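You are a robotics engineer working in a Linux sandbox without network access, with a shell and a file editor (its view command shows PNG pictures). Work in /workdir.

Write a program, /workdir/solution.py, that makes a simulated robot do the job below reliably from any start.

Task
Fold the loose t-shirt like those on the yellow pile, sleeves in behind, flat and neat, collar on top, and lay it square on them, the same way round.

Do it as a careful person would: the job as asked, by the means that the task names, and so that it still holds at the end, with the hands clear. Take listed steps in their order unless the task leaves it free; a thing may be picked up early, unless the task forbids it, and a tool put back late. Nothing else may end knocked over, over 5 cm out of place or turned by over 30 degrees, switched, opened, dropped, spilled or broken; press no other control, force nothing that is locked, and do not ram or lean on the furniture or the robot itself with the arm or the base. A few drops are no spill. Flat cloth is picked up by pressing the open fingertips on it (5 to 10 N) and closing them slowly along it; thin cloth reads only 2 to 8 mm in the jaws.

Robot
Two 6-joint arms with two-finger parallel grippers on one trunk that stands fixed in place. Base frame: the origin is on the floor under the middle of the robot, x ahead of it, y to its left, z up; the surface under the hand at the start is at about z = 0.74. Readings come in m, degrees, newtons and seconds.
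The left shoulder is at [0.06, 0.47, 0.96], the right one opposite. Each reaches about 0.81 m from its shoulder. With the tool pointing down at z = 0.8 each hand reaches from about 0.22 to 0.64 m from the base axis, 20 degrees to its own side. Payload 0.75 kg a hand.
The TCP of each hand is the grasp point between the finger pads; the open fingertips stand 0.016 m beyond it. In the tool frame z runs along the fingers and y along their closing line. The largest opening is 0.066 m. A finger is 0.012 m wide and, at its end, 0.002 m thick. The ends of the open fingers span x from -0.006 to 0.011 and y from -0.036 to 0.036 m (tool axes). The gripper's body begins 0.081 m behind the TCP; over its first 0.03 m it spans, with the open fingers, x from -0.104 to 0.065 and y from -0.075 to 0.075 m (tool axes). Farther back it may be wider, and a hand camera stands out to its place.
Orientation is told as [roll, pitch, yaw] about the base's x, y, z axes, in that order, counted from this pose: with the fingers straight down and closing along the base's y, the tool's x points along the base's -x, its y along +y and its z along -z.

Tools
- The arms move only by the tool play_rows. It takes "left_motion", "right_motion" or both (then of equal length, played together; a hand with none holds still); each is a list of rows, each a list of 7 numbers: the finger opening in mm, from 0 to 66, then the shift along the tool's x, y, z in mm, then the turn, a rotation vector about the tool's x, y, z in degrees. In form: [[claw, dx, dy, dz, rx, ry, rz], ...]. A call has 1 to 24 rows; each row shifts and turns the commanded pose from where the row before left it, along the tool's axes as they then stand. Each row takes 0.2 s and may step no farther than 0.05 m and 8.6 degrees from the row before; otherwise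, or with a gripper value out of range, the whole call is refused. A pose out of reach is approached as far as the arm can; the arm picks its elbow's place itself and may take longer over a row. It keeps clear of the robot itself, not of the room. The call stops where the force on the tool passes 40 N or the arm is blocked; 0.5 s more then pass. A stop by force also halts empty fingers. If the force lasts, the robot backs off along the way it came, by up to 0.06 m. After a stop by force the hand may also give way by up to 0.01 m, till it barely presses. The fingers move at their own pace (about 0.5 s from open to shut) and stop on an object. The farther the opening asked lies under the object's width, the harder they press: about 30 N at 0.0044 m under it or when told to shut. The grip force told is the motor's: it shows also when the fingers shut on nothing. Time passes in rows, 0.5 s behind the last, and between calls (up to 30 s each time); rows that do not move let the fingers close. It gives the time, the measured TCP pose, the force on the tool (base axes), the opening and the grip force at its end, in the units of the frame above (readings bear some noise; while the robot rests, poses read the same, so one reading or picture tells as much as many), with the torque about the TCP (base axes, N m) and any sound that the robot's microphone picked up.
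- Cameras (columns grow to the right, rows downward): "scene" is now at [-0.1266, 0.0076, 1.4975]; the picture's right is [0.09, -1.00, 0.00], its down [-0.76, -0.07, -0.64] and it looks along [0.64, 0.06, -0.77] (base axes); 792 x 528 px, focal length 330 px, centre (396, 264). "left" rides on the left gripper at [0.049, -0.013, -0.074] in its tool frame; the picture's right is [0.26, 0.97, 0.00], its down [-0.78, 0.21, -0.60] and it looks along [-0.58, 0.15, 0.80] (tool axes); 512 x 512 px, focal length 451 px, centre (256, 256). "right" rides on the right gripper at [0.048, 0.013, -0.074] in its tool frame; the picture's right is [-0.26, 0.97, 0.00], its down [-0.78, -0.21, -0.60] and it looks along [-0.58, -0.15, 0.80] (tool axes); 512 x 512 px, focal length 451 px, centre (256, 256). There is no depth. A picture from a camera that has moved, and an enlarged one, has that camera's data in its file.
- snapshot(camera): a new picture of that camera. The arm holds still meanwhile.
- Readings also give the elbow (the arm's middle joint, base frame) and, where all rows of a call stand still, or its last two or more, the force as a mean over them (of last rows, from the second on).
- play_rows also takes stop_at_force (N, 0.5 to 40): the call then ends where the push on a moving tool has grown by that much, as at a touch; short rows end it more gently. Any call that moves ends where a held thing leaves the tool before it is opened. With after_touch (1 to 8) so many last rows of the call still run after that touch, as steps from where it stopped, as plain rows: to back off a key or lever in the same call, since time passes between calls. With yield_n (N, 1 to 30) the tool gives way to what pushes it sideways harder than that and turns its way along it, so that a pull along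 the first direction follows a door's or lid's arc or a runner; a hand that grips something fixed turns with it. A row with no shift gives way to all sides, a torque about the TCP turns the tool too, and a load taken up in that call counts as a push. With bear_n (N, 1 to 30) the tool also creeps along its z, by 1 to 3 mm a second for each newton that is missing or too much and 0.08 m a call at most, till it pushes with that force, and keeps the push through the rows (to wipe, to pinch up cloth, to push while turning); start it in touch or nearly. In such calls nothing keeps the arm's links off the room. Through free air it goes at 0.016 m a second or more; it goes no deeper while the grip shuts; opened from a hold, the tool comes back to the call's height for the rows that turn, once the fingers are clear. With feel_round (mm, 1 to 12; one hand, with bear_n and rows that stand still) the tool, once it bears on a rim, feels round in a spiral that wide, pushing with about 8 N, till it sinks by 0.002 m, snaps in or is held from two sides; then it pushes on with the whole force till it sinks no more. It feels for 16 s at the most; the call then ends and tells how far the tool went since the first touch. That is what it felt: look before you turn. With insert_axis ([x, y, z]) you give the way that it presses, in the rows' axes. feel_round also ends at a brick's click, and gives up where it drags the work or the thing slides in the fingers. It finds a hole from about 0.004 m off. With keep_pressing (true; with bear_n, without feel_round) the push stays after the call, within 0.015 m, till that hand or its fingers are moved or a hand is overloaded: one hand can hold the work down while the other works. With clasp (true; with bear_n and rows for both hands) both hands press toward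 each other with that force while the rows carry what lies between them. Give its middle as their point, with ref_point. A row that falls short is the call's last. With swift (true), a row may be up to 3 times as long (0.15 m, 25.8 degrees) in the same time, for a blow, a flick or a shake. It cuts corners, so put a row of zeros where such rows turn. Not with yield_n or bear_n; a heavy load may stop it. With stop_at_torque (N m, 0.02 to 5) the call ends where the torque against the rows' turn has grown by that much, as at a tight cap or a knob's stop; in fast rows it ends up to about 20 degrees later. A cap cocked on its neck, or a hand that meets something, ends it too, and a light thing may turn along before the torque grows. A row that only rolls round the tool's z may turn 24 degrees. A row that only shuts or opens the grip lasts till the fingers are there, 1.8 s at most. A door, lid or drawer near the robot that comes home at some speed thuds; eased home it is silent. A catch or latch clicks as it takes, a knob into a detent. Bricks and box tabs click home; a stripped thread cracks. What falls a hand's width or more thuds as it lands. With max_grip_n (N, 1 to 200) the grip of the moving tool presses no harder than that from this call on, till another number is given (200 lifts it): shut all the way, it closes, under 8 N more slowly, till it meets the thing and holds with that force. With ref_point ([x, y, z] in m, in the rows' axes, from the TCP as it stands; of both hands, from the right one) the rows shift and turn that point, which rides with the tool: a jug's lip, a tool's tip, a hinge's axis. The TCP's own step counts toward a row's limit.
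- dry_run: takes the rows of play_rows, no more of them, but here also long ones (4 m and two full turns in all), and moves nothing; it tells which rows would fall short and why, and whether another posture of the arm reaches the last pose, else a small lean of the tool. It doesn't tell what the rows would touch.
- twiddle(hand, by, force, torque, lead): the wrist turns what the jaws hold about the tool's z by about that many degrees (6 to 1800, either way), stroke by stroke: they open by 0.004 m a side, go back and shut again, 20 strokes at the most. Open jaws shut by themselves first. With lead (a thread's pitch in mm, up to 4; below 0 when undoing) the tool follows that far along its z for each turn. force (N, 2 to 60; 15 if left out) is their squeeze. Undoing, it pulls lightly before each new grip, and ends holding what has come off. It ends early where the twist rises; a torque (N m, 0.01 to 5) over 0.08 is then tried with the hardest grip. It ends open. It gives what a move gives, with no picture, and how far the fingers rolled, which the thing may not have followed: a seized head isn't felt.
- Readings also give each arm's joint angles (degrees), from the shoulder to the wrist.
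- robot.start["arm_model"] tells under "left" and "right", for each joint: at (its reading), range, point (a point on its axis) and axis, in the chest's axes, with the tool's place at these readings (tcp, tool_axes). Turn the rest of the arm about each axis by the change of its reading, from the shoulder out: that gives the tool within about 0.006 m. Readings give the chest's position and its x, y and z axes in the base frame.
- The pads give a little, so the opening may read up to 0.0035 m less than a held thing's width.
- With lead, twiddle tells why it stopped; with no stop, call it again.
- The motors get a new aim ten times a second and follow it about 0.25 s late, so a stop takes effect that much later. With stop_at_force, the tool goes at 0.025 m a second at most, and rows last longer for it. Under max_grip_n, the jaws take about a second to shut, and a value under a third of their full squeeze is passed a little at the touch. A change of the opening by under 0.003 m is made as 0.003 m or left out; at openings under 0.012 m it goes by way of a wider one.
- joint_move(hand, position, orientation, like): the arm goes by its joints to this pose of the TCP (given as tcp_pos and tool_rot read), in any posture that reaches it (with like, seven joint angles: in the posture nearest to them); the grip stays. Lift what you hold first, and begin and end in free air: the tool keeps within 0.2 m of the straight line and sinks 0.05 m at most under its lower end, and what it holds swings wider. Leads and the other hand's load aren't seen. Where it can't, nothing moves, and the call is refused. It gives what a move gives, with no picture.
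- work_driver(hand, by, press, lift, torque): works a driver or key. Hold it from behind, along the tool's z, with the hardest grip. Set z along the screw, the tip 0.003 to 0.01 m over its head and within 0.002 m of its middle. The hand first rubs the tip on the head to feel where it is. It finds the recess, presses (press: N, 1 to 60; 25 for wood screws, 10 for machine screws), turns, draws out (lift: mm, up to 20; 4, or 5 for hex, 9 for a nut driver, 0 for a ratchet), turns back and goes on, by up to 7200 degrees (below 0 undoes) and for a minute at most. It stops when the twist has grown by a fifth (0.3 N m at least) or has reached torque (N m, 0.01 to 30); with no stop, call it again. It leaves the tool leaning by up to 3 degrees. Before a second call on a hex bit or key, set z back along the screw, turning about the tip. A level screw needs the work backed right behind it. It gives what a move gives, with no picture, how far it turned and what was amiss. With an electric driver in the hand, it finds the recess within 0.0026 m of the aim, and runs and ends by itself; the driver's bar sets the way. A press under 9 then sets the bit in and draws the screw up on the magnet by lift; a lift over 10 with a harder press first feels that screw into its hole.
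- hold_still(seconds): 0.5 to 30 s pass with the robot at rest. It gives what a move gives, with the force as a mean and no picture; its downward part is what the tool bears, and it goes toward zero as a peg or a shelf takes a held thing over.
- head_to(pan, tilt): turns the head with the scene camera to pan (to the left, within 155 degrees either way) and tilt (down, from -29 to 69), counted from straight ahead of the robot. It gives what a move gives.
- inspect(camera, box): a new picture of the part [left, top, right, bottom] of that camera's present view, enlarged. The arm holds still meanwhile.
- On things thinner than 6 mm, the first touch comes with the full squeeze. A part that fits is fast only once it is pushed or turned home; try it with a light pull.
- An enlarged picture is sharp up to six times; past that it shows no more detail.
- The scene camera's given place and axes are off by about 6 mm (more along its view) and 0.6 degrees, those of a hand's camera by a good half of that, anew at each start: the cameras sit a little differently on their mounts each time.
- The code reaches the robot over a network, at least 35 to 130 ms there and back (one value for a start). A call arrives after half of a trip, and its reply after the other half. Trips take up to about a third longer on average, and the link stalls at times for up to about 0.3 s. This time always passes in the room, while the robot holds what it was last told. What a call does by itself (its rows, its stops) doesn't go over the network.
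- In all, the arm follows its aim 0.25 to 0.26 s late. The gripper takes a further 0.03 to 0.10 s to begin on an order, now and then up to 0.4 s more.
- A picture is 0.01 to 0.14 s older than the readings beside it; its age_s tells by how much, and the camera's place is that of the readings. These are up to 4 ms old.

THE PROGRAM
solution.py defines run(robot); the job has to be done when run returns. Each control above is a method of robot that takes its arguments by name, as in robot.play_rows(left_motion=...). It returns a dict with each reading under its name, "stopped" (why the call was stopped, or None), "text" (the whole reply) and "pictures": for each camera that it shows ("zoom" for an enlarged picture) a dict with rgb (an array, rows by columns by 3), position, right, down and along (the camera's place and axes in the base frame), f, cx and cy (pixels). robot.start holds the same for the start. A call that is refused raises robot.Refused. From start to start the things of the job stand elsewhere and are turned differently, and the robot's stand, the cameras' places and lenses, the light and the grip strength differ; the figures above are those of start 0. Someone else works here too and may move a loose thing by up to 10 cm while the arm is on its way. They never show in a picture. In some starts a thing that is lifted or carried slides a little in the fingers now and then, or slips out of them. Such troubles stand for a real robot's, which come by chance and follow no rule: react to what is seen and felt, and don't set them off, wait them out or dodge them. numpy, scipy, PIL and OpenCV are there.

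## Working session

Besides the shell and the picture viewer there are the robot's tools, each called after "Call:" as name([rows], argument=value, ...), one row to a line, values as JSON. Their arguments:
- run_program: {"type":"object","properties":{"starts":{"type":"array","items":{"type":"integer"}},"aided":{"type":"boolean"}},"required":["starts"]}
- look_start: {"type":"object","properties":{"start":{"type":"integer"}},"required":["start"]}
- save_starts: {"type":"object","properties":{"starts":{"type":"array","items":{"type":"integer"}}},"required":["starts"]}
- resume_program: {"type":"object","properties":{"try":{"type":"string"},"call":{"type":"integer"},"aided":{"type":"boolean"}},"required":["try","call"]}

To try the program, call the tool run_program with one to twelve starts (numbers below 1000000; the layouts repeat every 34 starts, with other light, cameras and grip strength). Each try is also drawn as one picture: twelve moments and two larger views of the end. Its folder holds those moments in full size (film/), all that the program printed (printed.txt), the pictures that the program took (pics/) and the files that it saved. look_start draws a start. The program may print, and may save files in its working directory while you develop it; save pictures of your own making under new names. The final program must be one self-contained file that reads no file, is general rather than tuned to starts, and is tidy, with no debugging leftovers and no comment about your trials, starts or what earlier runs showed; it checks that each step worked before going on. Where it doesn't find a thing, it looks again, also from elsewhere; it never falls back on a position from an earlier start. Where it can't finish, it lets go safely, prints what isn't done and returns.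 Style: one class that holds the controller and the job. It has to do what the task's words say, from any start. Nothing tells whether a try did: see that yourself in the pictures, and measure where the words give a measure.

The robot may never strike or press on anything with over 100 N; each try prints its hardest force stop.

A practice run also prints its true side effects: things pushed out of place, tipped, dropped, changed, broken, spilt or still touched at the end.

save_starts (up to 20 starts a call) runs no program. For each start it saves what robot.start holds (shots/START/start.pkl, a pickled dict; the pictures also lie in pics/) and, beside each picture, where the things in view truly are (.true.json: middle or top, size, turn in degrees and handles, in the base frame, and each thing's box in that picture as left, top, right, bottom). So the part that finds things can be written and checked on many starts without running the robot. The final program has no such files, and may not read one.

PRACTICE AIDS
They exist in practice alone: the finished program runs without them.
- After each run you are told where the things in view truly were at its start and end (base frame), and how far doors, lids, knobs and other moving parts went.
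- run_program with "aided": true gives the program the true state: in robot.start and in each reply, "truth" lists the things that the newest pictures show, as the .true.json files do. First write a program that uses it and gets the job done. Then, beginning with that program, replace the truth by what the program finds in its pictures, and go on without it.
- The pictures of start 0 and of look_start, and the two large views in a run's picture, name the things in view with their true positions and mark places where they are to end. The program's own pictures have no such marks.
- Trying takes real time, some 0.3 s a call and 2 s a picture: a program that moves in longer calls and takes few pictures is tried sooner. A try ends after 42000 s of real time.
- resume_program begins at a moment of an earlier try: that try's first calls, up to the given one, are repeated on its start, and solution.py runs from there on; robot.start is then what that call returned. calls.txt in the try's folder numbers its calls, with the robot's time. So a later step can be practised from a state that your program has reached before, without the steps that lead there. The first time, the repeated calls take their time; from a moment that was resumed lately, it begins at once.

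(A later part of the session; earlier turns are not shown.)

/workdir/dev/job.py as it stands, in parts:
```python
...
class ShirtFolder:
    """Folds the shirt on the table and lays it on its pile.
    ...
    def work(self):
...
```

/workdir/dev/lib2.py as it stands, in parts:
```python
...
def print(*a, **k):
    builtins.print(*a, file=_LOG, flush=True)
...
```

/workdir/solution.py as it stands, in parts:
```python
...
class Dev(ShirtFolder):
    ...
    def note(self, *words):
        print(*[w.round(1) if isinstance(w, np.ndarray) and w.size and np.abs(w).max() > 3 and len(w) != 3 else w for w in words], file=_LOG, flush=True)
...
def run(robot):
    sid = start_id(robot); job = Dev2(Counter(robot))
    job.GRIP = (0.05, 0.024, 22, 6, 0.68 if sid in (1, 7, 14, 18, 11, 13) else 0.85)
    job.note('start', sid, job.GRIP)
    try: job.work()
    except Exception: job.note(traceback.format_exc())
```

```bash
cd /workdir/dev; cat job.py
```

```text
class Unfinished(Exception):
    """The job cannot be finished."""


class Setback(Exception):
    """A step went wrong, but may be tried again."""


@dataclass
class Bite:
    """A pinch at the cloth's edge: one finger on the cloth, the other on the table beside it."""
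    edge: np.ndarray        # the point of the outline that is taken
    out: float              # heading from the cloth over that point
    yaw: float              # of the tool
    lean: int = 0           # of the tool, at the least
    depth: float = 0.030    # of the inner finger inside the edge
    width: float = 0.038    # of the opening
    top: float = 0.0        # height of the cloth's layers
    dip: float = 0.0        # of the outer finger, to get down beside them
    scoop: float = 0.0      # 0 if both fingers close, 1 if the inner one stays where it is
    full: float = 0.0       # the least opening with all layers in the jaws
    shift: np.ndarray = None

    @property
    def inner(self):
        return self.edge - self.depth * heading(self.out)

    @property
    def middle(self):
        return self.inner + self.width / 2 * heading(self.out)


class ShirtFolder:
    """Folds the shirt on the table and lays it on its pile.

    Only one hand reaches the pile where it stands, so it is drawn to the middle of the table to take the
    shirt, and then put back.
    """

    PARK = {"left": (np.array([0.28, 0.49, 1.045]), tool(-30), 38),
            "right": (np.array([0.30, -0.30, 1.035]), tool(30), 38)}
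    VIEWS = ((15, 50), (0, 56), (30, 45))   # of the head: pan, tilt
    HELD = 0.0008                           # the least opening with cloth in the jaws
    DIPS = (0, 2, -1.5, 4, 0, -3, 3, 6)     # added to a bite's dip after so many misses
    PRINT = np.array([-0.017, 0.001])       # where the print of a folded shirt lies, from its middle

    def __init__(self, robot):
        self.robot = robot
        self.reading = robot.start
        self.goal = {hand: (*self.pose(hand), 1000 * min(self.gap(hand), 0.066)) for hand in HANDS}
        self.trail = []                                         # the way the held cloth has come
        self.misses = dict.fromkeys(HANDS, 0)                   # empty pinches in the present step
        self.mounts = {hand: [] for hand in HANDS}              # errors of the hand cameras' places
        self.offset = {hand: np.zeros(3) for hand in HANDS}     # from the head camera's places to the hands'
        self.window = self.pic = None                           # the head camera's picture of the table
        self.seen = []                                          # silhouettes of the shirt and of the pile
        self.shirt = self.outline = self.yaw = None             # its measures when open, and how it lies now
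        self.pile = self.size = self.home = None
        self.stacked = False

    # Arms

    def pose(self, hand):
        """The place of the fingertips' middle and the tool's axes, as read."""
        axes = Rotation.from_euler("xyz", self.reading[f"{hand}_tool_rot"], degrees=True).as_matrix() @ DOWNWARD
        return self.reading[f"{hand}_tcp_pos"] + axes @ TIP, axes

    def gap(self, hand):
        return self.reading[f"{hand}_finger_gap"]

    def holding(self):
        return min(map(self.gap, HANDS)) >= self.HELD

    def move(self, stations, step=0.046):
        """Go through stations of {hand: (tip, axes, opening in mm)}; False if the robot stopped early."""
        path, last = [], self.goal
        for station in stations:
            station = {hand: (*within_reach(hand, tip, axes), gap) for hand, (tip, axes, gap) in station.items()}
            count = max(max(np.linalg.norm(tip - last[hand][0]) / step,
                            np.degrees(np.linalg.norm(twist(last[hand][1], axes))) / 8.5)
                        for hand, (tip, axes, _) in station.items())
            for share in np.linspace(0, 1, int(count) + 2)[1:]:
                path.append({hand: (last[hand][0] + share * (tip - last[hand][0]), blend(last[hand][1], axes, share),
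                                    last[hand][2] + share * (gap - last[hand][2]))
                             for hand, (tip, axes, gap) in station.items()})
            last = station
        return all(self.play(path[i:i + 24]) for i in range(0, len(path), 24))

    def play(self, path):
        motions, goal = {}, dict(self.goal)
        for hand in path[0]:
            rows = motions[f"{hand}_motion"] = []
            for tip, axes, gap in (row[hand] for row in path):
                old_tip, old_axes, _ = goal[hand]
                shift = old_axes.T @ (tip - axes @ TIP - old_tip) + TIP
                rows.append(np.r_[np.clip(gap, 0, 66), 1000 * shift, np.degrees(twist(old_axes, axes))].tolist())
                goal[hand] = tip, axes, gap
        self.reading, self.goal = self.robot.play_rows(**motions), goal
        stopped = self.reading["stopped"] or "now the measured" in self.reading["text"]
        if stopped:
            for hand in path[0]:
                self.goal[hand] = *self.pose(hand), self.goal[hand][2]
        return not stopped

    def feel(self, hands):
        """Lower the hands, which are on their way down, until they rest on something. Returns its heights."""
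        sinking = hands
        for _ in range(12):
            before = {hand: self.pose(hand)[0][2] for hand in sinking}
            free = self.move([{hand: (self.goal[hand][0] - 0.007 * UP, *self.goal[hand][1:]) for hand in sinking}])
            sinking = [hand for hand in sinking if free and before[hand] - self.pose(hand)[0][2] > 0.003]
            if not sinking:
                break
        return {hand: self.pose(hand)[0][2] - TABLE for hand in hands}

    def park(self):
        """Lift the hands straight up, and take them out of the view."""
        for _ in range(3):
            lifted = {hand: (np.r_[tip[:2], max(tip[2], min(tip[2] + 0.06, TABLE + 0.14))], axes, gap)
                      for hand, (tip, axes, gap) in self.goal.items()}
            self.move([lifted, self.PARK])
            if all(np.linalg.norm(self.pose(hand)[0] - self.PARK[hand][0]) < 0.02 for hand in HANDS):
                return
            self.goal = {hand: (*self.pose(hand), self.goal[hand][2]) for hand in HANDS}

    # Eyes

    def face(self, pan, tilt):
        self.robot.head_to(pan=pan, tilt=tilt)
        pic = self.robot.snapshot(camera="scene")["pictures"]["scene"]
        uv = project(pic, [flat((x, y)) for x in (0.2, 0.8) for y in (-0.34, 0.62)])
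        size = np.array(pic["rgb"].shape[1::-1]) - 1
        self.window = np.clip([uv.min(0), uv.max(0)], 0, size).astype(int).ravel().tolist()

    def table_picture(self):
        return self.robot.inspect(camera="scene", box=self.window)["pictures"]["zoom"]

    def hand_picture(self, hand):
        pic = dict(self.robot.snapshot(camera=hand)["pictures"][hand])
        error = mount_error(pic, *self.pose(hand), self.gap(hand)) if self.gap(hand) > 0.02 else None
        if error is not None:
            self.mounts[hand].append(error)
        if self.mounts[hand]:
            right, down = np.median(self.mounts[hand], 0)
            pic["position"] = pic["position"] + right * pic["right"] + down * pic["down"]
        return pic

    def tell_apart(self):
        """The silhouettes of the shirt and of the pile; one of them is still where it was."""
        found = outlines(self.pic)[:2]
        if self.stacked:
            return found[:1] * 2
        if len(found) == 1 and self.seen:
            still = max(self.seen, key=lambda old: (distances(old, found[0]) < 0.005).mean())
            found = [still, *outlines(self.pic, still)[:1]]
        if len(found) < 2:
            return []
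        return min(permutations(found), key=lambda pair: min(
            (np.linalg.norm(centroid(new) - centroid(old)) for new, old in zip(pair, self.seen)), default=0))

    def look(self, height=0.003):
        """Clear the view, and find the pile and the outline of the shirt, whose edge lies at this height."""
        self.park()
        for view in (None, *self.VIEWS) if self.window else self.VIEWS:
            if view:
                self.face(*view)
            self.pic = self.table_picture()
            seen = self.tell_apart()
            if seen:
                break
        else:
            raise Unfinished("the shirt and its pile are not both in sight")
        self.seen = seen
        self.trace(height)
        self.pile, size = fit_box(self.pic["position"], seen[1], self.size, 0.0 if self.pile is None else self.pile[2])
        self.note("pile", self.pile, size)
        if self.size is None:
            self.size = size

    def trace(self, height):
        eye = self.pic["position"]
        self.outline = eye[:2] + (self.seen[0] - eye[:2]) * (1 - height / (eye[2] - TABLE))

    def check_unmoved(self):
        """With the hands about to touch down, see that things still lie as in the last look."""
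        pic = self.table_picture()
        now = border(pic, TABLE)
        now = now[distances(now, np.vstack(self.seen)) < 0.11]
        self.note("moved", (distances(now, border(self.pic, TABLE)) > 0.01).sum(), len(now))
        if (distances(now, border(self.pic, TABLE)) > 0.01).sum() > 80:
            raise Setback("things keep being moved")
        return pic

    def find_open(self, folded=0):
        """The frame of the shirt (hem's middle, toward the collar) that lies open, or with one side folded."""
        self.look()
        if self.shirt is None:
            frame, self.shirt = measure_shirt(self.outline)
            return frame
        model = self.shirt["outline"].copy()
        if folded:
            model[:, 1] = folded * np.minimum(folded * model[:, 1], self.half_width(model[:, 0]))
        about = centroid(self.outline)
        origin = about - spin(self.yaw) @ centroid(model)
        points = origin + model[folded * model[:, 1] <= 0] @ spin(self.yaw).T
        shift, angle, gaps = register(self.outline, points[::4], about, 0.024, 30, 0.0075)
        self.note("track", shift, round(angle, 1), round((gaps < 0.012).mean(), 2))
        if (gaps < 0.015).mean() < 0.35:
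            raise Setback("the shirt does not lie flat")
        return np.r_[(origin - about - shift) @ spin(angle) + about, self.yaw - angle]

    def find_folded(self, height, lengths):
        """The frame of the middle of the folded shirt, whose length must lie within these limits."""
        self.look(height)
        corners, yaw = fit_corners(self.outline, self.yaw)
        frame = np.r_[corners.mean(0), yaw]
        self.note("folded", frame, 1000 * local(frame, corners).ravel())
        if not lengths[0] < np.ptp(local(frame, corners)[:, 0]) / self.shirt["length"] < lengths[1]:
            raise Setback("the shirt has not taken the shape that it should")
        return frame

    def find_strip(self):
        return self.find_folded(0.005, (0.75, 1.2))

    def find_packet(self):
        return self.find_folded(0.012, (0.35, 0.68))

    def corner(self, point, out):
        """The point of the outline near a place that stands out farthest along a heading."""
        near = self.outline[np.linalg.norm(self.outline - point[:2], axis=1) < 0.045]
        if not len(near):
            raise Setback("the shirt's edge is not where it should be")
        ahead = near @ heading(out)[:2]
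        return flat(near[ahead > ahead.max() - 0.002].mean(0))

    def end_point(self, frame, v):
        """The point of the folded shirt's lower end that lies this far off its axis."""
        uv = local(frame, self.outline)
        u = uv[(np.abs(uv[:, 1] - v) < 0.007) & (uv[:, 0] < 0), 0]
        if not len(u):
            raise Setback("the folded shirt is too narrow")
        return place(frame, np.median(u), v)

    def aim(self, hand, bite, above):
        """Set the bite by where the hand's own camera sees the cloth's edge.

        That camera is unsure along the way that it looks, so there the picture from above is asked.
        """
        points = border(self.hand_picture(hand), TABLE + 0.002 + bite.top / 4) - bite.shift[:2]
        points = points[np.linalg.norm(points - bite.edge[:2], axis=1) < 0.065]
        shift = np.zeros(3)
        if len(points) >= 25:
            seen, _, gaps = register(self.outline, points, bite.edge[:2], 0.028)
            self.note("aim", hand, len(points), 1000 * seen, 1000 * (bite.shift[:2] + seen), round((gaps < 0.004).mean(), 2))
            shift[:2] = seen * ((gaps < 0.004).mean() > 0.6)
        if bite.lean:
            way, out, moved = heading(bite.yaw), heading(bite.out), bite.shift + shift
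            ahead = find_tip(above, self.pose(hand)[0] + (self.gap(hand) / 2 - moved @ out) * out, way)
            shift += (0.005 if ahead is None else 0.002 - ahead) * way - (moved @ way) * way
            self.note("tips", hand, ahead, 1000 * (bite.shift + shift))
        bite.shift = bite.shift + shift

    # Handling cloth

    def slide(self, frame, goal, spots, top, route):
        """Press on the cloth at spots {hand: (u, v, tool's yaw)} and take its frame to the goal.

        In a large turn, the route's points (x, y, yaw) bend the way that the spots' middle takes.
        """
        centre = np.mean([spot[:2] for spot in spots.values()], 0)
        start, end = (np.r_[place(f, *centre)[:2], f[2]] for f in (frame, goal))
        points = [start, *np.array(route if abs(goal[2] - frame[2]) > 45 else ()), end]

        def station(share, height):
            now = curve(points, share)
            poses = {}
            for hand, (u, v, yaw) in spots.items():
                arm = np.array([u, v]) - centre
                arm *= 1 + 0.008 * min(1, 3 * share) / max(np.linalg.norm(arm), 0.01)   # keeps the cloth taut
                poses[hand] = place(now, *arm, height), tool(now[2] + yaw), 30 if len(spots) > 1 else 64
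            return poses

        way = np.abs(np.diff(points, axis=0)).sum(0)
        shares = np.linspace(0, 1, int(max(np.hypot(*way[:2]) / 0.022, way[2] / 6, 3)) + 2)
        self.move([station(0, top + 0.06), station(0, top + 0.02)])
        for hand in spots:
            if not self.mounts[hand]:
                self.hand_picture(hand)
        self.check_unmoved()
        self.move([station(0, top + 0.004), station(0, -0.008)] + [station(share, -0.008) for share in shares]
                  + [station(1, height) for height in (-0.008, top + 0.02, top + 0.06)])
        reached = min(shares, key=lambda share: sum(np.linalg.norm(twist(axes, self.goal[hand][1]))
                                                    for hand, (_, axes, _) in station(share, 0).items()))
        self.yaw = curve(points, reached)[2]

    def bring(self, find, goal, slack, spots, top=0.0, route=()):
        """Slide the cloth until it lies within slack (x, y, yaw) of the goal, as the hands reckon places."""
        for attempt in range(4):
            frame = find()
            self.yaw = frame[2]
            felt = frame + np.mean([self.offset[hand] for hand in spots], 0)
< truncated lines 304-457 >
...      frame = self.bring(lambda: self.find_open(1), (0.337, -0.18, 90), (0.018, 0.035, 6),
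                           {"left": (0.395, 0.01, -150), "right": (0.07, 0.0, -30)}, 0.008)
        self.fold_side(frame, -1)

    def fold_in_half(self):
        """Turn the shirt so that its hem is near, and lay its lower half over the sleeves."""
        frame = self.bring(self.find_strip, (0.495, 0.0, 0), (0.015, 0.03, 7),
                           {"left": (0.08, 0.0, -45), "right": (-0.152, 0.0, 90)}, 0.015, [(0.44, 0.0, 40)])
        bites = {hand: Bite(self.end_point(frame, 0.062 * s), frame[2] + 180, frame[2] - 90 * s, lean=37,
                            depth=0.027, width=0.036, top=0.006, dip=0.5) for hand, s in SIDE.items()}
        first = np.mean([local(frame, bite.middle)[0] for bite in bites.values()])
        collar = local(frame, self.outline)[:, 0].max()
        self.pinch(bites)
        axes = {hand: self.goal[hand][1] for hand in HANDS}

        def station(u, height, aside=0.0, skew=0.0):
            return {hand: (place(frame, u + skew * s, 0.068 * s + aside, height) + bites[hand].shift, axes[hand], 0)
                    for hand, s in SIDE.items()}

        def extent(height):
            """Where the cloth on the table begins and ends along its axis, and how far off it the shoulders lie."""
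            u, v = local(frame, border(self.table_picture(), TABLE + height)).T
            ends = u[(np.abs(v) < 0.07) & (u > first) & (u < collar + 0.02)]
            if len(ends) < 30:
                return None
            sides = [v[(np.abs(s * v - 0.09) < 0.04) & (np.abs(ends.max() - u - 0.07) < 0.035)] for s in (1, -1)]
            aside = np.mean([np.median(side) for side in sides]) if min(map(len, sides)) > 5 else 0.0
            return *np.percentile(ends, [4, 99]), aside

        self.carry([station(first + 0.02 * share, 0.2 * share) for share in np.linspace(0.1, 1, 10)])
        seen = extent(0.004)
        self.note("drawn", collar, seen)
        collar, aside = (collar - 0.09, 0.0) if seen is None else seen[1:]
        last, skew = collar - 0.087, 0.005
        path = [(last - 0.19 * (1 - np.sin(a)), 0.04 + 0.135 * np.cos(a)) for a in np.radians(np.linspace(15, 90, 11))]
        path = [*np.linspace((first + 0.02, 0.2), path[0], 5)[1:-1], *path]
        self.carry([station(*point, aside, skew) for point in path], 0.034, commit=5)
        for _ in range(3):
            seen = extent(0.012)
            self.note("length", seen, None if seen is None else collar - seen[0])
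            excess = 0.0 if seen is None else collar - seen[0] - 0.522 * self.shirt["length"]
            if excess < 0.003:
                break
            last += min(1.8 * excess, 0.02)
            self.move([station(last, 0.04, aside, skew)], 0.01)
        self.release(0.022, [frame[2]] * 2, 32)
        self.find_packet()

    def turn_round(self):
        """Turn the folded shirt so that its fold is far, and take it to the right of the middle."""
        return self.bring(self.find_packet, (0.435, -0.125, 180), (0.015, 0.02, 7), {"right": (-0.01, 0.0, -112)}, 0.025,
                          [(0.42, -0.06, 0)])

    # Stacking

    def draw_pile(self, goal):
        """Press on the pile and draw it to the goal, keeping to the near side of the table."""
        start, end = (frame + self.offset["left"] for frame in (self.pile, goal))
        via = (start + end) / 2
        if abs(start[1] - end[1]) > 0.15:
            via[0] = min(via[0], min(start[0], end[0]) + 0.02)

        def station(share, height, press=0.0):
            at = curve([start, via, end], share)
            return {"left": (flat(at, height - press * give("left", at)), tool(at[2] - via[2]), 62)}

        self.move([station(0, self.size[2] + up) for up in (0.076, 0.032, 0.023)])
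        self.check_unmoved()
        self.home = self.pile if self.home is None else self.home
        top = self.feel(["left"])["left"]
        self.note("top", top)
        shares = np.linspace(0, 1, int(max(np.linalg.norm((end - start)[:2]) / 0.022, abs(end - start)[2] / 4)) + 3)
        self.move([station(share, top, 1.15) for share in (0, shares[1] / 3, *shares[1:], 1)]
                  + [station(1, top + height) for height in (0.03, 0.08)])

    def bring_pile(self, goal, slack):
        """Draw the pile until it stands within slack (x, y, yaw) of the goal."""
        for attempt in range(4):
            self.note("bring pile", self.pile - goal)
            if (np.abs(self.pile - goal) < np.multiply(slack, 1 + attempt / 3)).all():
                return
            if attempt < 3:
                self.draw_pile(goal)
                self.look()
        raise Setback("the pile does not slide to its place")

    def take_packet(self, frame):
        """Pinch the corners of the open end, shoulders and hem together, and lift them a little."""
        self.trace(0.005)
        near, bites = local(frame, self.outline)[:, 0].min(), {}
        for hand, s in SIDE.items():
            corner = self.corner(place(frame, near + 0.025, 0.09 * s), frame[2] + 125 * s)
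            yaw = frame[2] - 112 * s
            bites[hand] = Bite(corner + 0.008 * heading(yaw), frame[2] + 180 - 22 * s, yaw, lean=37, depth=0.0555,
                               width=0.0655, top=0.016, dip=6, scoop=0.85, full=0.0042)
        self.pinch(bites)
        self.carry([{hand: (flat(tip, 0.11) + 0.02 * heading(frame[2]), axes, 0)
                     for hand, (tip, axes, _) in self.goal.items()}], 0.02)
        held = np.mean([self.pose(hand)[0] for hand in HANDS], 0)
        u, v = local(np.r_[held[:2], frame[2]], border(self.table_picture(), held[2])).T
        u = u[(np.abs(v) < 0.115) & (np.abs(u + 0.075) < 0.125)]
        self.shots(HANDS, "lifted")  # dev
        self.note("lift check", len(u), len(u) and round(1000 * np.percentile(u, 3)))
        if len(u) > 10 and np.percentile(u, 3) < -0.085:
            for hand in HANDS:
                self.misses[hand] += 1
            raise Setback("the fingers get the hem without the shoulders")

    def lay_miss(self):
        """How far the fold lies short of its place, left and right, and how far aside the held end is; or None."""
        pic, top = self.table_picture(), TABLE + self.size[2]
        mark = find_print(pic, self.pile, top + 0.03)
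        if mark is None:
            return None
        mark = local(self.pile, mark)
        fold = find_fold(pic, self.pile, mark, top + 0.012)
        if fold is None:
            short = np.full(2, self.PRINT[0] - mark[0])
        else:
            short = -self.size[0] / 2 - np.array([0.011, 0.007]) - np.polyval(fold, [0.065, -0.065])
        self.note("miss", 1000 * mark, fold is None, 1000 * short, round(1000 * (mark[1] - self.PRINT[1] + 0.6 * (short[0] - short[1]))))
        return short, mark[1] - self.PRINT[1] + 0.6 * (short[0] - short[1])

    def lay_down(self, half):
        """Drape the hanging shirt over the pile's near edge, and draw it on until the folds are flush."""
        frame = self.pile + np.mean(list(self.offset.values()), 0)
        lead, aside = np.array([0.0, 0.011]), 0.006
        path = ((-0.13, 0.155), (-0.08, 0.136), (-0.03, 0.115), (0.01, 0.085), (0.028, 0.055), (0.036, 0.03))

        def station(u, height):
            return {hand: (place(frame, u + ahead, aside + half * s, self.size[2] + height), tool(frame[2] - 65 * s, 41), 0)
                    for (hand, s), ahead in zip(SIDE.items(), lead)}

        self.carry([station(path[0][0], 0.21), station(*path[0])], 0.03)
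        self.shot("hang")  # dev
        for attempt in range(3):
            self.carry([station(*point) for point in path], 0.018, commit=3)
            short, off = self.lay_miss() or (np.full(2, 0.02), 0.0)
            if attempt == 2 or not self.holding() or (abs(off) < 0.006 + 0.003 * attempt and short.min() > -0.005):
                break
            self.carry([station(*point) for point in path[::-1]], 0.025)
            lead, aside = lead + np.clip(short - 0.015, -0.025, 0.02), aside - np.clip(off, -0.04, 0.04)
            self.shot("hang")  # dev
        for _ in range(4):
            lead = lead + np.clip(0.8 * short, 0, 0.025)
            lead = np.minimum(lead, lead.min() + 0.03)
            self.note("lead", 1000 * lead, round(1000 * aside))
            self.move([station(*path[-1])], 0.008)
            short, _ = self.lay_miss() or (np.zeros(2), 0.0)
            if short.max() < 0.005:
                break
        self.shot("last")  # dev

    def lay_on_pile(self):
        """Take the folded shirt by its open end, and lay it, front up, on the pile beside it."""
        frame = self.turn_round() - [0, 0, 180]
        before = centroid(self.seen[0])
        self.bring_pile(np.array([0.40, frame[1] + 0.305, -12]), (0.015, 0.015, 7))
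        if np.linalg.norm(centroid(self.seen[0]) - before) > 0.008:
            raise Setback("things keep being moved")
        self.take_packet(frame)
        left, right = (self.pose(hand)[0][:2] for hand in HANDS)
        grip, half = np.r_[(left + right) / 2, frame[2]], np.linalg.norm(left - right) / 2
        self.carry([{hand: (place(grip, u, (half + more) * s, height), tool(frame[2] - yaw * s, 41), 0)
                     for hand, s in SIDE.items()}
                    for u, more, height, yaw in ((0.0, 0.001, 0.2, 105), (-0.02, 0.004, 0.27, 85))], 0.03)
        self.shot("hang")  # dev
        self.lay_down(half + 0.007)
        held, ways = self.goal, [self.pile[2] + 25 * s for s in SIDE.values()]
        self.move([{hand: (tip + 0.016 * share * heading(way), axes, 8 + 32 * share)    # the near fingers stay put
                    for (hand, (tip, axes, _)), way in zip(held.items(), ways)} for share in (0.25, 0.6, 1)])
        self.release(0.028, ways, 40)
        self.stacked, self.size = True, self.size + [0.0, 0.0, 0.025]
        self.smooth(held)

    def smooth(self, held):
        """Stroke each shoulder flat over the place where it was held, while the other hand holds the chest down."""
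        def pose(hand, u, v, height):
            tip, axes, _ = held[hand]
            return place((*tip[:2], self.pile[2]), u, v * SIDE[hand], height), axes, 24

        self.move([{hand: pose(hand, -0.107, -0.025, self.size[2] + up) for hand in HANDS} for up in (0.06, 0.02, 0.008)])
        top = self.feel(HANDS)
        self.note("felt", 1000 * np.array(list(top.values())))
        self.move([{hand: pose(hand, -0.107, -0.025, top[hand] + 0.06) for hand in HANDS}])
        for rise, (hand, other) in product((0.008, 0.005), permutations(HANDS)):
            press = -give(other, held[other][0])
            steps = ((0, 0.06, 0.06), (0, 0.035, 0.006), (0, 0.02, press), (0.08, rise, press), (1, rise, press),
                     (1.1, 0.03, press), (1.1, 0.06, 0.06))
            self.move([{hand: pose(hand, 0.097 * share - 0.037, 0.046 * share - 0.021, top[hand] + up),
                        other: pose(other, -0.107, -0.068, top[other] + hold)} for share, up, hold in steps], 0.02)

    def check_stack(self):
        self.look()
        mark = find_print(self.pic, self.pile, TABLE + self.size[2])
        gaps = box_gaps(self.pic["position"], self.seen[1], self.pile, self.size)
        self.note("stack", None if mark is None else 1000 * local(self.pile, mark), 1000 * np.percentile(gaps, [0, 50, 95, 100]))
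        if mark is None or np.linalg.norm(local(self.pile, mark) - self.PRINT) > 0.025 or gaps.max() > 0.032:
            raise Unfinished("it has not come to lie square there")

    def push_pile(self, hand, length, swing, error):
        """Push the pile along an arc with the fingertips, low on its right side. Returns where it should end."""
        contact = np.clip(0.0056 * np.radians(swing) / length, -0.04, 0.04)

        def station(share, back, height):
            frame = veer(self.pile, share * length, share * swing)
            tip = place(frame, contact, -self.size[1] / 2 - 0.004 - error[0] - back, height) + self.offset[hand]
            return {hand: (tip, tool(frame[2] + 90 - error[1], 35), 62)}

        shares = np.linspace(0, 1, int(length / 0.016) + 3)
        while hand == "right" and len(shares) > 3 and not reaches(hand, *station(shares[-1], 0, 0.006)[hand][:2]):
            shares = shares[:-1]
        self.move([station(0, 0.033, 0.2), station(0, 0.033, 0.05)])
        self.check_unmoved()
        self.move([station(0, *pose) for pose in ((0.033, 0.028), (0.031, 0.016), (0.027, 0.01), (0.016, 0.007))]
                  + [station(share, 0, 0.006) for share in shares]
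                  + [station(shares[-1], *pose) for pose in ((0, 0.006), (0.028, 0.02), (0.035, 0.2))])
        return veer(self.pile, shares[-1] * length, shares[-1] * swing)

    def put_pile_back(self):
        """With the shirt on it, the pile is pushed from the side, so that the shirt is not creased."""
        if self.home is None:
            return
        self.look()
        errors = {hand: np.zeros(2) for hand in HANDS}      # by how much a push ends ahead, and turned
        for _ in range(6 * self.stacked):
            length, swing = first_arc(self.pile, self.home)
            self.note("push", self.pile - self.home, round(length, 3), round(swing, 1))
            if length < 0.01:
                break
            begin = place(self.pile, 0, -self.size[1] / 2 - 0.03), tool(self.pile[2] + 90, 35)
            hand = "right" if reaches("right", *begin) and not reaches("left", *begin) else "left"
            self.pile = planned = self.push_pile(hand, length, swing, errors[hand])
            self.look()
            errors[hand] += np.clip([local(planned, self.pile)[1], self.pile[2] - planned[2]], [-0.02, -8], [0.02, 8])
            self.note("pushed", hand, 1000 * local(planned, self.pile), round(self.pile[2] - planned[2], 1), errors[hand])
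        self.bring_pile(self.home, (0.028, 0.028, 15) if self.stacked else (0.008, 0.008, 3))

    # The job

    def insist(self, step):
        """Do a step; after a setback, begin it anew with a fresh look."""
        self.misses = dict.fromkeys(HANDS, 0)
        for attempt in range(6):
            try:
                return step()
            except (Setback, self.robot.Refused) as setback:
                self.note("SETBACK", setback)
                self.let_go()
                if attempt == 5:
                    raise Unfinished(setback)

    def work(self):
        jobs = {"the shirt is not folded and on its pile":
                (self.fold_first_side, self.fold_second_side, self.fold_in_half, self.lay_on_pile,
                 self.check_stack),
                "the pile is not back in its place": (self.put_pile_back,)}
        for failure, steps in jobs.items():
            try:
                for step in steps:
                    self.insist(step)
            except Unfinished as reason:
                print(f"Not done: {failure}, as {reason}.")
        self.park()
```

```bash
cd /workdir/dev; sed -n 298,462p job.py
```

```text
    def bring(self, find, goal, slack, spots, top=0.0, route=()):
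        """Slide the cloth until it lies within slack (x, y, yaw) of the goal, as the hands reckon places."""
        for attempt in range(4):
            frame = find()
            self.yaw = frame[2]
            felt = frame + np.mean([self.offset[hand] for hand in spots], 0)
            self.note("bring", felt - goal)
            if (np.abs(felt - goal) < np.multiply(slack, 1 + attempt / 6)).all():
                return frame
            if attempt < 3:
                self.slide(felt, np.array(goal), spots, top, route)
        raise Setback("the shirt does not slide to where the hands can work on it")

    def shut(self, bites, press):
        """Close the fingers slowly while they bear on the cloth; False if the robot stopped early."""
        rows = [{} for _ in range(int(max(1000 * self.gap(hand) - 9 for hand in bites) / 5) + 3)]
        for hand, bite in bites.items():
            (tip, axes, gap), at = self.goal[hand], self.pose(hand)[0]
            tip = np.r_[tip[:2], at[2] - press * give(hand, at)]
            gaps = [*np.linspace(min(gap, max(1000 * self.gap(hand), 9)), 9, len(rows) - 1), 0]
            for row, gap, closed in zip(rows, gaps, gaps[0] - np.maximum(gaps, 9)):
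                row[hand] = tip - bite.scoop * closed / 2000 * heading(bite.out), axes, gap
        return self.play(rows)

    def pinch(self, bites):
        """Take the cloth with both hands; a hand that shuts on too little tries once more."""
        def over(hands, height, press=0.0):
            poses = {}
            for hand in hands:
                bite = bites[hand]
                tip = bite.middle + bite.shift
                dip = 1.9 + 1.6 * away(hand, tip) @ heading(bite.out) + bite.dip
                dip += self.DIPS[self.misses[hand] % len(self.DIPS)]
                axes = turn(heading(bite.out + 90), dip) @ level(hand, tip, bite.yaw, bite.lean)
                if height:
                    tip = tip + (height + bite.top) * UP
                else:
                    touch = 0.007 * np.hypot(*axes[:2, 2])      # leaning fingers touch with their edge
                    tip = tip + (touch - press * give(hand, tip)) * UP - 0.005 * away(hand, tip)
                poses[hand] = tip, axes, 1000 * bite.width
            return poses

        todo = list(bites)
        for hand in todo:
            bites[hand].shift = self.offset[hand]
        self.move([over(todo, 0.075), over(todo, 0.02)])
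        above = self.check_unmoved()
        for hand in todo:
            self.aim(hand, bites[hand], above)
            self.offset[hand] = bites[hand].shift
        clear = 0.018 + max(bite.top for bite in bites.values()) * 0.75
        for press in (1, 1.2):
            self.move([over(todo, height) for height in (clear, 0.008, 0)] + [over(todo, 0, 0.85)] * 2)
            self.shots(todo, "pressed")  # dev
            any(self.shut({hand: bites[hand] for hand in todo}, press) for _ in range(3))
            self.shots(todo, "pinched")  # dev
            todo = [hand for hand in todo
                    if self.gap(hand) < max(self.HELD, bites[hand].full * (self.misses[hand] < 2))]
            if not todo:
                self.trail = [{hand: (self.pose(hand)[0] + 0.004 * UP, self.goal[hand][1], 0) for hand in bites}]
                return
            before = {hand: bites[hand].shift for hand in todo}
            for hand in todo:
                self.misses[hand] += 1
            self.move([over(todo, 0.012), over(todo, 0.04), over(todo, 0.02)])
            above = self.table_picture()
            for hand in todo:
                self.aim(hand, bites[hand], above)
            if any(np.linalg.norm(bites[hand].shift - before[hand]) > 0.015 for hand in todo):
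                break
        raise Setback("the fingers get no hold of the cloth")

    def carry(self, stations, step=0.046, commit=0):
        """Take held cloth along. If it slips out before the last commit stations, lay it back as it was."""
        while stations:
            count = len(stations)
            if not self.move(stations, step):
                count = 1 + np.argmin([np.linalg.norm(s["left"][0] - self.pose("left")[0]) for s in stations])
            self.trail, stations = self.trail + stations[:count], stations[count:]
            if not self.holding() and len(stations) >= commit:
                raise Setback("the cloth slips out of the fingers")

    def let_go(self):
        """Lay what the hands still hold back the way it has come."""
        if any(gap == 0 for _, _, gap in self.goal.values()):
            self.move(self.trail[::-1], 0.03)
            self.release()

    def release(self, wipe=0.0, ways=(0, 0), opening=26):
        """Open the hands and lift them; on the way they can wipe the pinched edge flat along these headings."""
        self.trail = []
        steps = ((0, 0), (0, 0), (0.4, 0.004), (0.8, 0.016), (1, 0.04), (1, 0.08))
        self.move([{hand: (tip + share * wipe * heading(way) + up * UP, axes, max(gap, opening))
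                    for (hand, (tip, axes, gap)), way in zip(self.goal.items(), ways)} for share, up in steps])

    # Folding

    def half_width(self, u):
        """Of the folded shirt; the lower half is a little narrower, so that it stays hidden."""
        return self.shirt["half"] * (0.53 + 0.025 * np.asarray(u) / self.shirt["length"])

    def excess_width(self, frame, side):
        """How far the held fold lies outside its place, at the sleeve and at the hem; None if it is hidden."""
        points = border(self.table_picture(), TABLE + 0.003)
        points = points[distances(points, self.outline) < 0.2]
        u, v = local(frame, points).T
        resting = points[(side * v < 0.03) & (u < 0.46)]
        if len(resting) < 40:
            return None
        shift, angle, _ = register(self.outline, resting[::2], place(frame, 0.2, 0)[:2], 0.012)
        u, v = local(np.r_[place(frame, 0.2, 0)[:2] + shift, frame[2] + angle], points).T + [[0.2], [0]]
        fold = (np.abs(side * v - 0.11) < 0.045) & (u > 0.02) & (u < 0.385)
        if fold.sum() < 40 or np.ptp(u[fold]) < 0.08:
            return None
        at = np.array([0.36, 0.02])
        self.note("rest", len(resting), 1000 * shift, round(angle, 1), fold.sum(), round(u[fold].max(), 2))
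        return side * np.polyval(fit_line(u[fold], v[fold]), at) - self.half_width(at)

    def fold_side(self, frame, side):
        """Fold one side over with its sleeve. The collar lies to the left."""
        yaw, inward = frame[2], heading(frame[2] - 90 * side)
        cuff, hem = place(frame, *(self.shirt["cuff"] * [1, side])), place(frame, 0, self.shirt["half"] * side)
        bites = {"left": Bite(self.corner(cuff, yaw + 76 * side), yaw + 76 * side, yaw - 180 - 14 * side),
                 "right": Bite(self.corner(hem, yaw + 135 * side), yaw + 135 * side, yaw + 45 * side)}
        if side < 0:    # the hand leans to reach the far cuff, and so meets it with the fingers' back edge
            bites["left"].edge += 0.006 * heading(bites["left"].yaw)
        ends = {"left": (turn(heading(yaw), 18 * side) @ tool(yaw - 180 + 14 * side), 0.035, 0.046),
                "right": (tool(yaw - 30 * side), 0.024, 0.010)}
        self.pinch(bites)
        stations = [{} for _ in range(14)]
        for hand, (axes, height, slack) in ends.items():
            u, v = local(frame, bites[hand].inner)
            start, travel = flat(self.pose(hand)[0]), 2 * (abs(v) - self.half_width(u)) - slack
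            for station, share in zip(stations, np.linspace(0, 1, len(stations) + 1)[1:]):
                along = travel * (share + (1 - np.cos(np.pi * share)) / 2) / 2
                up = 0.45 * travel * np.sin(np.pi * share) + 0.003 + share * (height - 0.003)
                station[hand] = start + along * inward + up * UP, blend(self.goal[hand][1], axes, share), 0
        self.carry(stations, commit=5)
        for _ in range(5):
            excess = self.excess_width(frame, side)
            self.note("excess", None if excess is None else 1000 * excess)
            if excess is None or excess.max() < 0.003:
                break
            pulls = dict(zip(HANDS, np.clip(1.8 * excess, 0, 0.025)))
            self.move([{hand: (tip + pulls[hand] * inward, axes, 0) for hand, (tip, axes, _) in self.goal.items()}], 0.01)
        self.release(0.008, [yaw - 90 * side] * 2)
        self.look()
        widest = (side * local(frame, self.outline)[:, 1]).max()
        self.note("widest", widest)
        if widest > self.shirt["half"] + 0.02:
            raise Setback("a side of the shirt does not stay folded")

    def fold_first_side(self):
        frame = self.bring(self.find_open, (0.526, -0.19, 90), (0.016, 0.035, 6),
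                           {"left": (0.33, 0.09, -92), "right": (0.11, -0.09, -2)},
                           route=[(0.48, -0.03, 40), (0.57, 0.10, 118)])
        self.fold_side(frame, 1)

    def fold_second_side(self):
        frame = self.bring(lambda: self.find_open(1), (0.337, -0.18, 90), (0.018, 0.035, 6),
                           {"left": (0.395, 0.01, -150), "right": (0.07, 0.0, -30)}, 0.008)
        self.fold_side(frame, -1)

    def fold_in_half(self):
        """Turn the shirt so that its hem is near, and lay its lower half over the sleeves."""
```

```bash
cd /workdir/dev; cat devlog.py ids.py e18.py fake3.py; nproc
```

```text
import pickle, sys, time, traceback
np.set_printoptions(precision=3, suppress=True, linewidth=220)
_LOG = open('log.txt', 'w')
class Dev(ShirtFolder):
    k = 0; t0 = time.time(); stage = ''
    TAGS = {'fold_first_side': 'A', 'fold_second_side': 'B', 'fold_in_half': 'H', 'lay_on_pile': 'L', 'put_pile_back': 'P', 'check_stack': 'C'}
    def note(self, *words):
        print(*[w.round(1) if isinstance(w, np.ndarray) and w.size and np.abs(w).max() > 3 and len(w) != 3 else w for w in words], file=_LOG, flush=True)
    def insist(self, step):
        self.stage = self.TAGS.get(step.__name__, 'X'); self.note('#### step', step.__name__); return super().insist(step)
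    def save(self, name, pic):
        self.k += 1
        pickle.dump({'pic': pic, 'read': {k: v for k, v in self.reading.items() if k != 'pictures'}, 'outline': self.outline, 'truth': self.robot.truth}, open(f'v{self.k:02d}_{name}.pkl', 'wb'))
    def table_picture(self, name=None):
        name = self.stage + (name or {'look': 'look', 'check_unmoved': 'hover'}.get(sys._getframe(1).f_code.co_name, 'held'))
        pic = super().table_picture(); self.save(name, pic)
        self.note(f'== v{self.k:02d} {name} call={self.robot.n} t={self.reading["time"]:.0f} real={time.time()-self.t0:.0f}')
        if 'hover' in name: return pic
        for t in self.robot.truth or []:
            if 'loose' in t['name']: self.note('   truth', {k: v for k, v in t.items() if k not in ('box', 'name')})
        self.note('   piles', [(t['centre'], round(t['yaw'] + 90)) for t in self.robot.truth or [] if t['name'] == 'folded t-shirt'])
        return pic
    shot = table_picture
    def hand_picture(self, hand, name='above'):
        pic = super().hand_picture(hand); self.save(f'{self.stage}{name}_{hand}', pic); return pic
    def shots(self, hands, name):
        for hand in hands: self.save(f'{self.stage}{name}_{hand}', self.robot.snapshot(camera=hand)['pictures'][hand])
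    def play(self, path, *a):
        want = dict(path[-1]); ok = super().play(path, *a); l = self.reading
        text = [x for x in l['text'].split('\n') if x and not x.startswith(('left_', 'right_', 'time', 'chest', 'head', 'left joints', 'right joints', 'stops so far', 'truth'))]
        self.note(f'  #{self.robot.n} n={len(path)}', *[f"{h[0]}:{self.pose(h)[0]} e={(1000*(self.pose(h)[0]-want[h][0])).round().astype(int)} F={np.round(l[h+'_wrist_force']).astype(int)} g={1000*self.gap(h):.1f}" for h in want], text or l['stopped'] or '')
        return ok
class Counter:
    def __init__(s, robot): s._r = robot; s.n = 0; s.start = robot.start; s.Refused = robot.Refused; s.truth = None
    def __getattr__(s, name):
        def call(**kw):
            s.n += 1; r = getattr(s._r, name)(**kw); s.truth = r.get('truth'); return r
        return call
IDS={0: [0.304, 0.182, 1.07, 0.277, -0.087, 1.05], 1: [0.323, 0.146, 1.042, 0.33, -0.13, 1.038], 2: [0.321, 0.151, 1.048, 0.33, -0.129, 1.038], 3: [0.324, 0.144, 1.016, 0.282, -0.064, 1.032], 4: [0.359, 0.214, 0.993, 0.281, -0.072, 1.066], 5: [0.325, 0.142, 1.059, 0.337, -0.109, 0.993], 6: [0.374, 0.188, 1.009, 0.335, -0.114, 0.99], 7: [0.352, 0.225, 0.981, 0.398, -0.127, 0.968], 8: [0.345, 0.237, 1.027, 0.399, -0.125, 0.968], 9: [0.322, 0.148, 1.044, 0.273, -0.098, 1.063], 10: [0.361, 0.211, 1.028, 0.335, -0.116, 1.044], 11: [0.32, 0.152, 1.046, 0.338, -0.108, 1.026], 12: [0.322, 0.146, 1.027, 0.343, -0.087, 0.995], 13: [0.366, 0.202, 0.98, 0.343, -0.086, 0.996], 14: [0.368, 0.199, 0.977, 0.283, -0.06, 1.032], 15: [0.425, 0.259, 1.013, 0.281, -0.068, 1.045], 16: [0.371, 0.194, 1.028, 0.34, -0.102, 1.031], 17: [0.321, 0.15, 1.015, 0.27, -0.105, 1.061], 18: [0.395, 0.255, 0.988, 0.338, -0.105, 0.997], 19: [0.388, 0.215, 0.999, 0.338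, -0.103, 0.979]}
def start_id(robot):
    v=np.array(robot.start['left_tcp_pos']+robot.start['right_tcp_pos'])
    return min(IDS,key=lambda s:np.abs(np.array(IDS[s])-v).sum())
class Dev2(Dev):
    def smooth(self, held):
        self.stage='S'; self.park(); self.table_picture('look')
        self.move([{hand: (tip + 0.09 * UP, axes, 24) for hand, (tip, axes, _) in held.items()}])
        super().smooth(held)
def run(robot):
    sid = start_id(robot); job = Dev2(Counter(robot))
    job.GRIP = (0.05, 0.024, 22, 6, 0.68 if sid in (1, 7, 14, 18, 11, 13) else 0.85)
    job.note('start', sid, job.GRIP)
    try: job.work()
    except Exception: job.note(traceback.format_exc())
"""Kinematic check with a drawn world."""
import sys, os, pickle, numpy as np, cv2
from fake import Fake
from ik import ik
os.makedirs('/tmp/fk',exist_ok=True); os.chdir('/tmp/fk')
BODY=np.array([[0,y,z] for y in(-.075,-.04,0,.04,.075) for z in(-.081,-.11)]+[[x,y,z] for x in(-.104,-.06,.065) for y in(-.02,.02) for z in(-.081,-.11)]+[[0,0,z] for z in (0.016,-0.03,-.15,-.2)])
class F2(Fake):
    def play_rows(s,left_motion=None,right_motion=None,**k):
        n=len(left_motion or right_motion); assert n<=24; t=s.t; best=1; plat=1; lean=0
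        for i in range(n):
            r=super().play_rows(left_motion and left_motion[i:i+1],right_motion and right_motion[i:i+1],**k); s.n-=1
            B={h:BODY@s.R[h].T+s.p[h] for h in s.p}
            best=min(best,np.linalg.norm(B['left'][:,None]-B['right'][None],axis=2).min())
            for h in s.p:
                q=ik(h,s.p[h],s.R[h])
                if max(abs(q[5]),abs(q[3]))>168 and q[4]>15: print('  joint',s.n,h,s.p[h].round(2),q.round())
            lean=max(lean,*[np.degrees(np.arccos(min(1,-s.R[h][2,2]))) for h in s.R])
            for h in B:
                low=B[h][B[h][:,2]<0.87]
                if len(low): plat=min(plat,low[:,0].min())
        if lean>55: print('  lean',s.n,round(lean),s.p)
        s.t=t+0.2*n+0.7; s.n+=1; r['time']=s.t
        for h in B:
            uv=local(W_['pile'],B[h]); k=(abs(uv[:,0])<.105)&(abs(uv[:,1])<.088)&(B[h][:,2]<.741+W_['h']+.008); k[-4:-2]=False
            if k.any(): print('  pile',s.n,h,s.p[h])
        if best<0.06: print('  close',s.n,round(best,3),s.p)
        if plat<0.19: print('  platform',s.n,round(plat,3),s.p)
        return r
    def inspect(s,camera,box): return s.rep({'zoom':s.draw()})
CAM=pickle.load(open('/workdir/runs/009_start2/v01_start.pkl','rb'))['pic']
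for sid in sys.argv[1:]:
    g={}; exec(compile(open('/workdir/solution.py').read(),'solution','exec'),g)
    J=g['ShirtFolder']; place=g['place']; project=g['project']; local=g['local']; spin=g['spin']; rng=np.random.default_rng(int(sid))
    half=[(0,0),(0,.166),(.263,.166),(.254,.205),(.346,.254),(.404,.155),(.45,.052),(.434,0)]
    K=np.array(half+[(u,-v) for u,v in half[::-1]]); K=np.vstack([np.linspace(a,b,20) for a,b in zip(K,K[1:])])
    W=dict(F=np.array([.2485,.028,5.]),K=K,n=0,pile=np.array(eval(os.environ.get('HOME_POSE','[0.5,0.45,22.]'))),h=.063)
    W_=W
    def draw():
        im=np.zeros((528,792,3),np.uint8); im[:]=(70,130,100)
        if W['n']<4 and not (W['n']==3 and f.st['left_finger_gap']<.01 and f.p['left'][2]>.8): cv2.fillPoly(im,[(16*project(CAM,[place(W['F'],*p,.003) for p in W['K']+[-.09*(W['n']==2 and f.st['left_finger_gap']<.01 and f.p['left'][2]>.77 and f.p['left'][1]<.2),0]])).astype(np.int32)],(200,150,40),shift=4)
        P=project(CAM,[place(W['pile'],u*.094,v*.085,z) for u in(-1,1) for v in(-1,1) for z in(0,W['h'])])
        cv2.fillPoly(im,[cv2.convexHull((16*P).astype(np.int32))],(200,150,40),shift=4)
        return dict(CAM,rgb=im)
    slide,release=J.slide,J.release
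    def slide2(s,frame,goal,*a):
        slide(s,frame,goal,*a); uv=local(frame,W['F']); e=rng.normal(size=3)*[.006,.01,3]
        W['F']=np.r_[place(goal+e,*uv)[:2],W['F'][2]+goal[2]+e[2]-frame[2]]
    def release2(s,*a):
        release(s,*a); W['n']+=1; K=W['K']=W['K'].copy()
        if W['n']==1: K[:,1]=np.minimum(K[:,1],.094)
        if W['n']==2: K[:,1]=np.maximum(K[:,1],-.094)
        if W['n']==3: K[:,0]=np.maximum(K[:,0],.22)-.09
        if W['n']==4: W['h']=.085
    dp,pp=J.draw_pile,J.push_pile
    def dp2(s,goal): dp(s,goal); W['pile']=goal+rng.normal(size=3)*[.004,.004,2]; print('  drawn',W['pile'])
    def pp2(s,hand,*a):
        r=pp(s,hand,*a); W['pile']=r+rng.normal(size=3)*[.005,.005,2]; print('  push',hand,np.round(a[:2],2),W['pile']); return r
    J.draw_pile,J.push_pile=dp2,pp2
    J.slide,J.release=slide2,release2; J.aim=lambda *a,**k:None
    f=F2(int(sid)); f.draw=draw; g['run'](f); print(sid,'time',round(f.t,1),'calls',f.n,W['pile'])
    log=open('log.txt').read() if 'Dev' in g else ''
    if 'Traceback' in log: print(log[log.index('Traceback'):])
    print(*[l for l in log.split('\n') if 'SETBACK' in l])
2
```

```bash
cd /workdir/dev; cat > build.py <<'E'
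import re
src = open('core.py').read() + open('job.py').read()
out = [l for l in src.split('\n') if not l.strip().startswith('self.note(') and not l.rstrip().endswith('# dev')]
open('/workdir/solution.py', 'w').write('\n'.join(out).rstrip('\n') + '\n\n\ndef run(robot):\n    ShirtFolder(robot).work()\n')
E
python3 build.py; awk 'length>120{print FILENAME": "FNR": "length}' ../solution.py; python3 -m pyflakes ../solution.py 2>&1 | head; wc ../solution.py
python3 - <<'E'
import ast,re
s=open('/workdir/solution.py').read(); t=ast.parse(s)
names=[n.name for n in ast.walk(t) if isinstance(n,(ast.FunctionDef,ast.ClassDef))]
print([n for n in names if len(re.findall(r'\b'+n+r'\b',s))<2])
for f in ast.walk(t):
    if isinstance(f,ast.FunctionDef):
        st={n.id for n in ast.walk(f) if isinstance(n,ast.Name) and isinstance(n.ctx,ast.Store)}|{a.arg for a in f.args.args}
        ld={n.id for n in ast.walk(f) if isinstance(n,ast.Name) and isinstance(n.ctx,ast.Load)}
        if st-ld-{'_','self'}: print(f.name, st-ld-{'_','self'})
E
time python3 fake3.py 3 0 2>&1 | uniq | grep -v "table\|platform 5\|platform 6\|push" | tail -40
```

```text
../solution.py: 791: 122
../solution.py: 853: 121
../solution.py: 928: 124
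../solution.py: 974: 122
python3.13: No module named pyflakes
 1055  6731 52849 ../solution.py
['run', '__init__']
  close 118 0.058 {'left': array([0.35964058, 0.26015042, 0.80928334]), 'right': array([0.34134132, 0.14106178, 0.80928334])}
  close 119 0.058 {'left': array([0.35964058, 0.26015042, 0.80228334]), 'right': array([0.34134132, 0.14106178, 0.80228334])}
  close 120 0.058 {'left': array([0.35964058, 0.26015042, 0.79528334]), 'right': array([0.34134132, 0.14106178, 0.79528334])}
  close 121 0.058 {'left': array([0.35964058, 0.26015042, 0.78828334]), 'right': array([0.34134132, 0.14106178, 0.78828334])}
  close 122 0.058 {'left': array([0.35964058, 0.26015042, 0.78128334]), 'right': array([0.34134132, 0.14106178, 0.78128334])}
  close 123 0.058 {'left': array([0.35964058, 0.26015042, 0.77428334]), 'right': array([0.34134132, 0.14106178, 0.77428334])}
  pile 124 right [0.34134132 0.14106178 0.76728334]
  close 124 0.058 {'left': array([0.35964058, 0.26015042, 0.76728334]), 'right': array([0.34134132, 0.14106178, 0.76728334])}
  close 125 0.058 {'left': array([0.35964058, 0.26015042, 0.82728334]), 'right': array([0.34134132, 0.14106178, 0.82728334])}
  close 126 0.042 {'left': array([0.5442961 , 0.27046479, 0.82728334]), 'right': array([0.35172502, 0.18278921, 0.82728334])}
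  close 127 0.035 {'left': array([0.34925687, 0.21842299, 0.77575017]), 'right': array([0.49962708, 0.04540787, 0.80478334])}
  pile 129 right [0.35111065 0.18142419 0.77169687]
  close 129 0.031 {'left': array([0.5442961 , 0.27046479, 0.80478334]), 'right': array([0.35111065, 0.18142419, 0.77169687])}
  close 131 0.035 {'left': array([0.34925687, 0.21842299, 0.77575017]), 'right': array([0.49962708, 0.04540787, 0.80478334])}
Not done: the shirt is not folded and on its pile, as it has not come to lie square there.
3 time 255.7 calls 152 [ 0.51075801  0.45295201 23.32008071]

  drawn [  0.39707093   0.17533024 -12.63260031]
  close 118 0.059 {'left': array([0.35586926, 0.25264872, 0.85128334]), 'right': array([0.33997778, 0.1325726 , 0.85128334])}
  close 119 0.059 {'left': array([0.35586926, 0.25264872, 0.84428334]), 'right': array([0.33997778, 0.1325726 , 0.84428334])}
  close 120 0.059 {'left': array([0.35586926, 0.25264872, 0.83728334]), 'right': array([0.33997778, 0.1325726 , 0.83728334])}
  close 121 0.059 {'left': array([0.35586926, 0.25264872, 0.83028334]), 'right': array([0.33997778, 0.1325726 , 0.83028334])}
  close 122 0.059 {'left': array([0.35586926, 0.25264872, 0.82328334]), 'right': array([0.33997778, 0.1325726 , 0.82328334])}
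  close 123 0.059 {'left': array([0.35586926, 0.25264872, 0.81628334]), 'right': array([0.33997778, 0.1325726 , 0.81628334])}
  close 124 0.059 {'left': array([0.35586926, 0.25264872, 0.80928334]), 'right': array([0.33997778, 0.1325726 , 0.80928334])}
  close 125 0.059 {'left': array([0.35586926, 0.25264872, 0.80228334]), 'right': array([0.33997778, 0.1325726 , 0.80228334])}
  close 126 0.059 {'left': array([0.35586926, 0.25264872, 0.79528334]), 'right': array([0.33997778, 0.1325726 , 0.79528334])}
  close 127 0.059 {'left': array([0.35586926, 0.25264872, 0.78828334]), 'right': array([0.33997778, 0.1325726 , 0.78828334])}
  close 128 0.059 {'left': array([0.35586926, 0.25264872, 0.78128334]), 'right': array([0.33997778, 0.1325726 , 0.78128334])}
  close 129 0.059 {'left': array([0.35586926, 0.25264872, 0.77428334]), 'right': array([0.33997778, 0.1325726 , 0.77428334])}
  close 130 0.059 {'left': array([0.35586926, 0.25264872, 0.76728334]), 'right': array([0.33997778, 0.1325726 , 0.76728334])}
  close 131 0.059 {'left': array([0.35586926, 0.25264872, 0.82728334]), 'right': array([0.33997778, 0.1325726 , 0.82728334])}
  close 132 0.042 {'left': array([0.54026222, 0.26690649, 0.82728334]), 'right': array([0.34946747, 0.17451238, 0.82728334])}
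  close 133 0.035 {'left': array([0.34637957, 0.21070893, 0.77576119]), 'right': array([0.50027134, 0.04032281, 0.80478334])}
  pile 135 right [0.34930998 0.17416403 0.77235178]
  close 135 0.031 {'left': array([0.54026222, 0.26690649, 0.80478334]), 'right': array([0.34930998, 0.17416403, 0.77235178])}
  close 137 0.035 {'left': array([0.34637957, 0.21070893, 0.77576119]), 'right': array([0.50027134, 0.04032281, 0.80478334])}
Not done: the shirt is not folded and on its pile, as it has not come to lie square there.
0 time 263.2 calls 158 [ 0.50853524  0.45070243 23.78305073]

real	0m11.679s
user	0m9.859s
sys	0m1.104s
```

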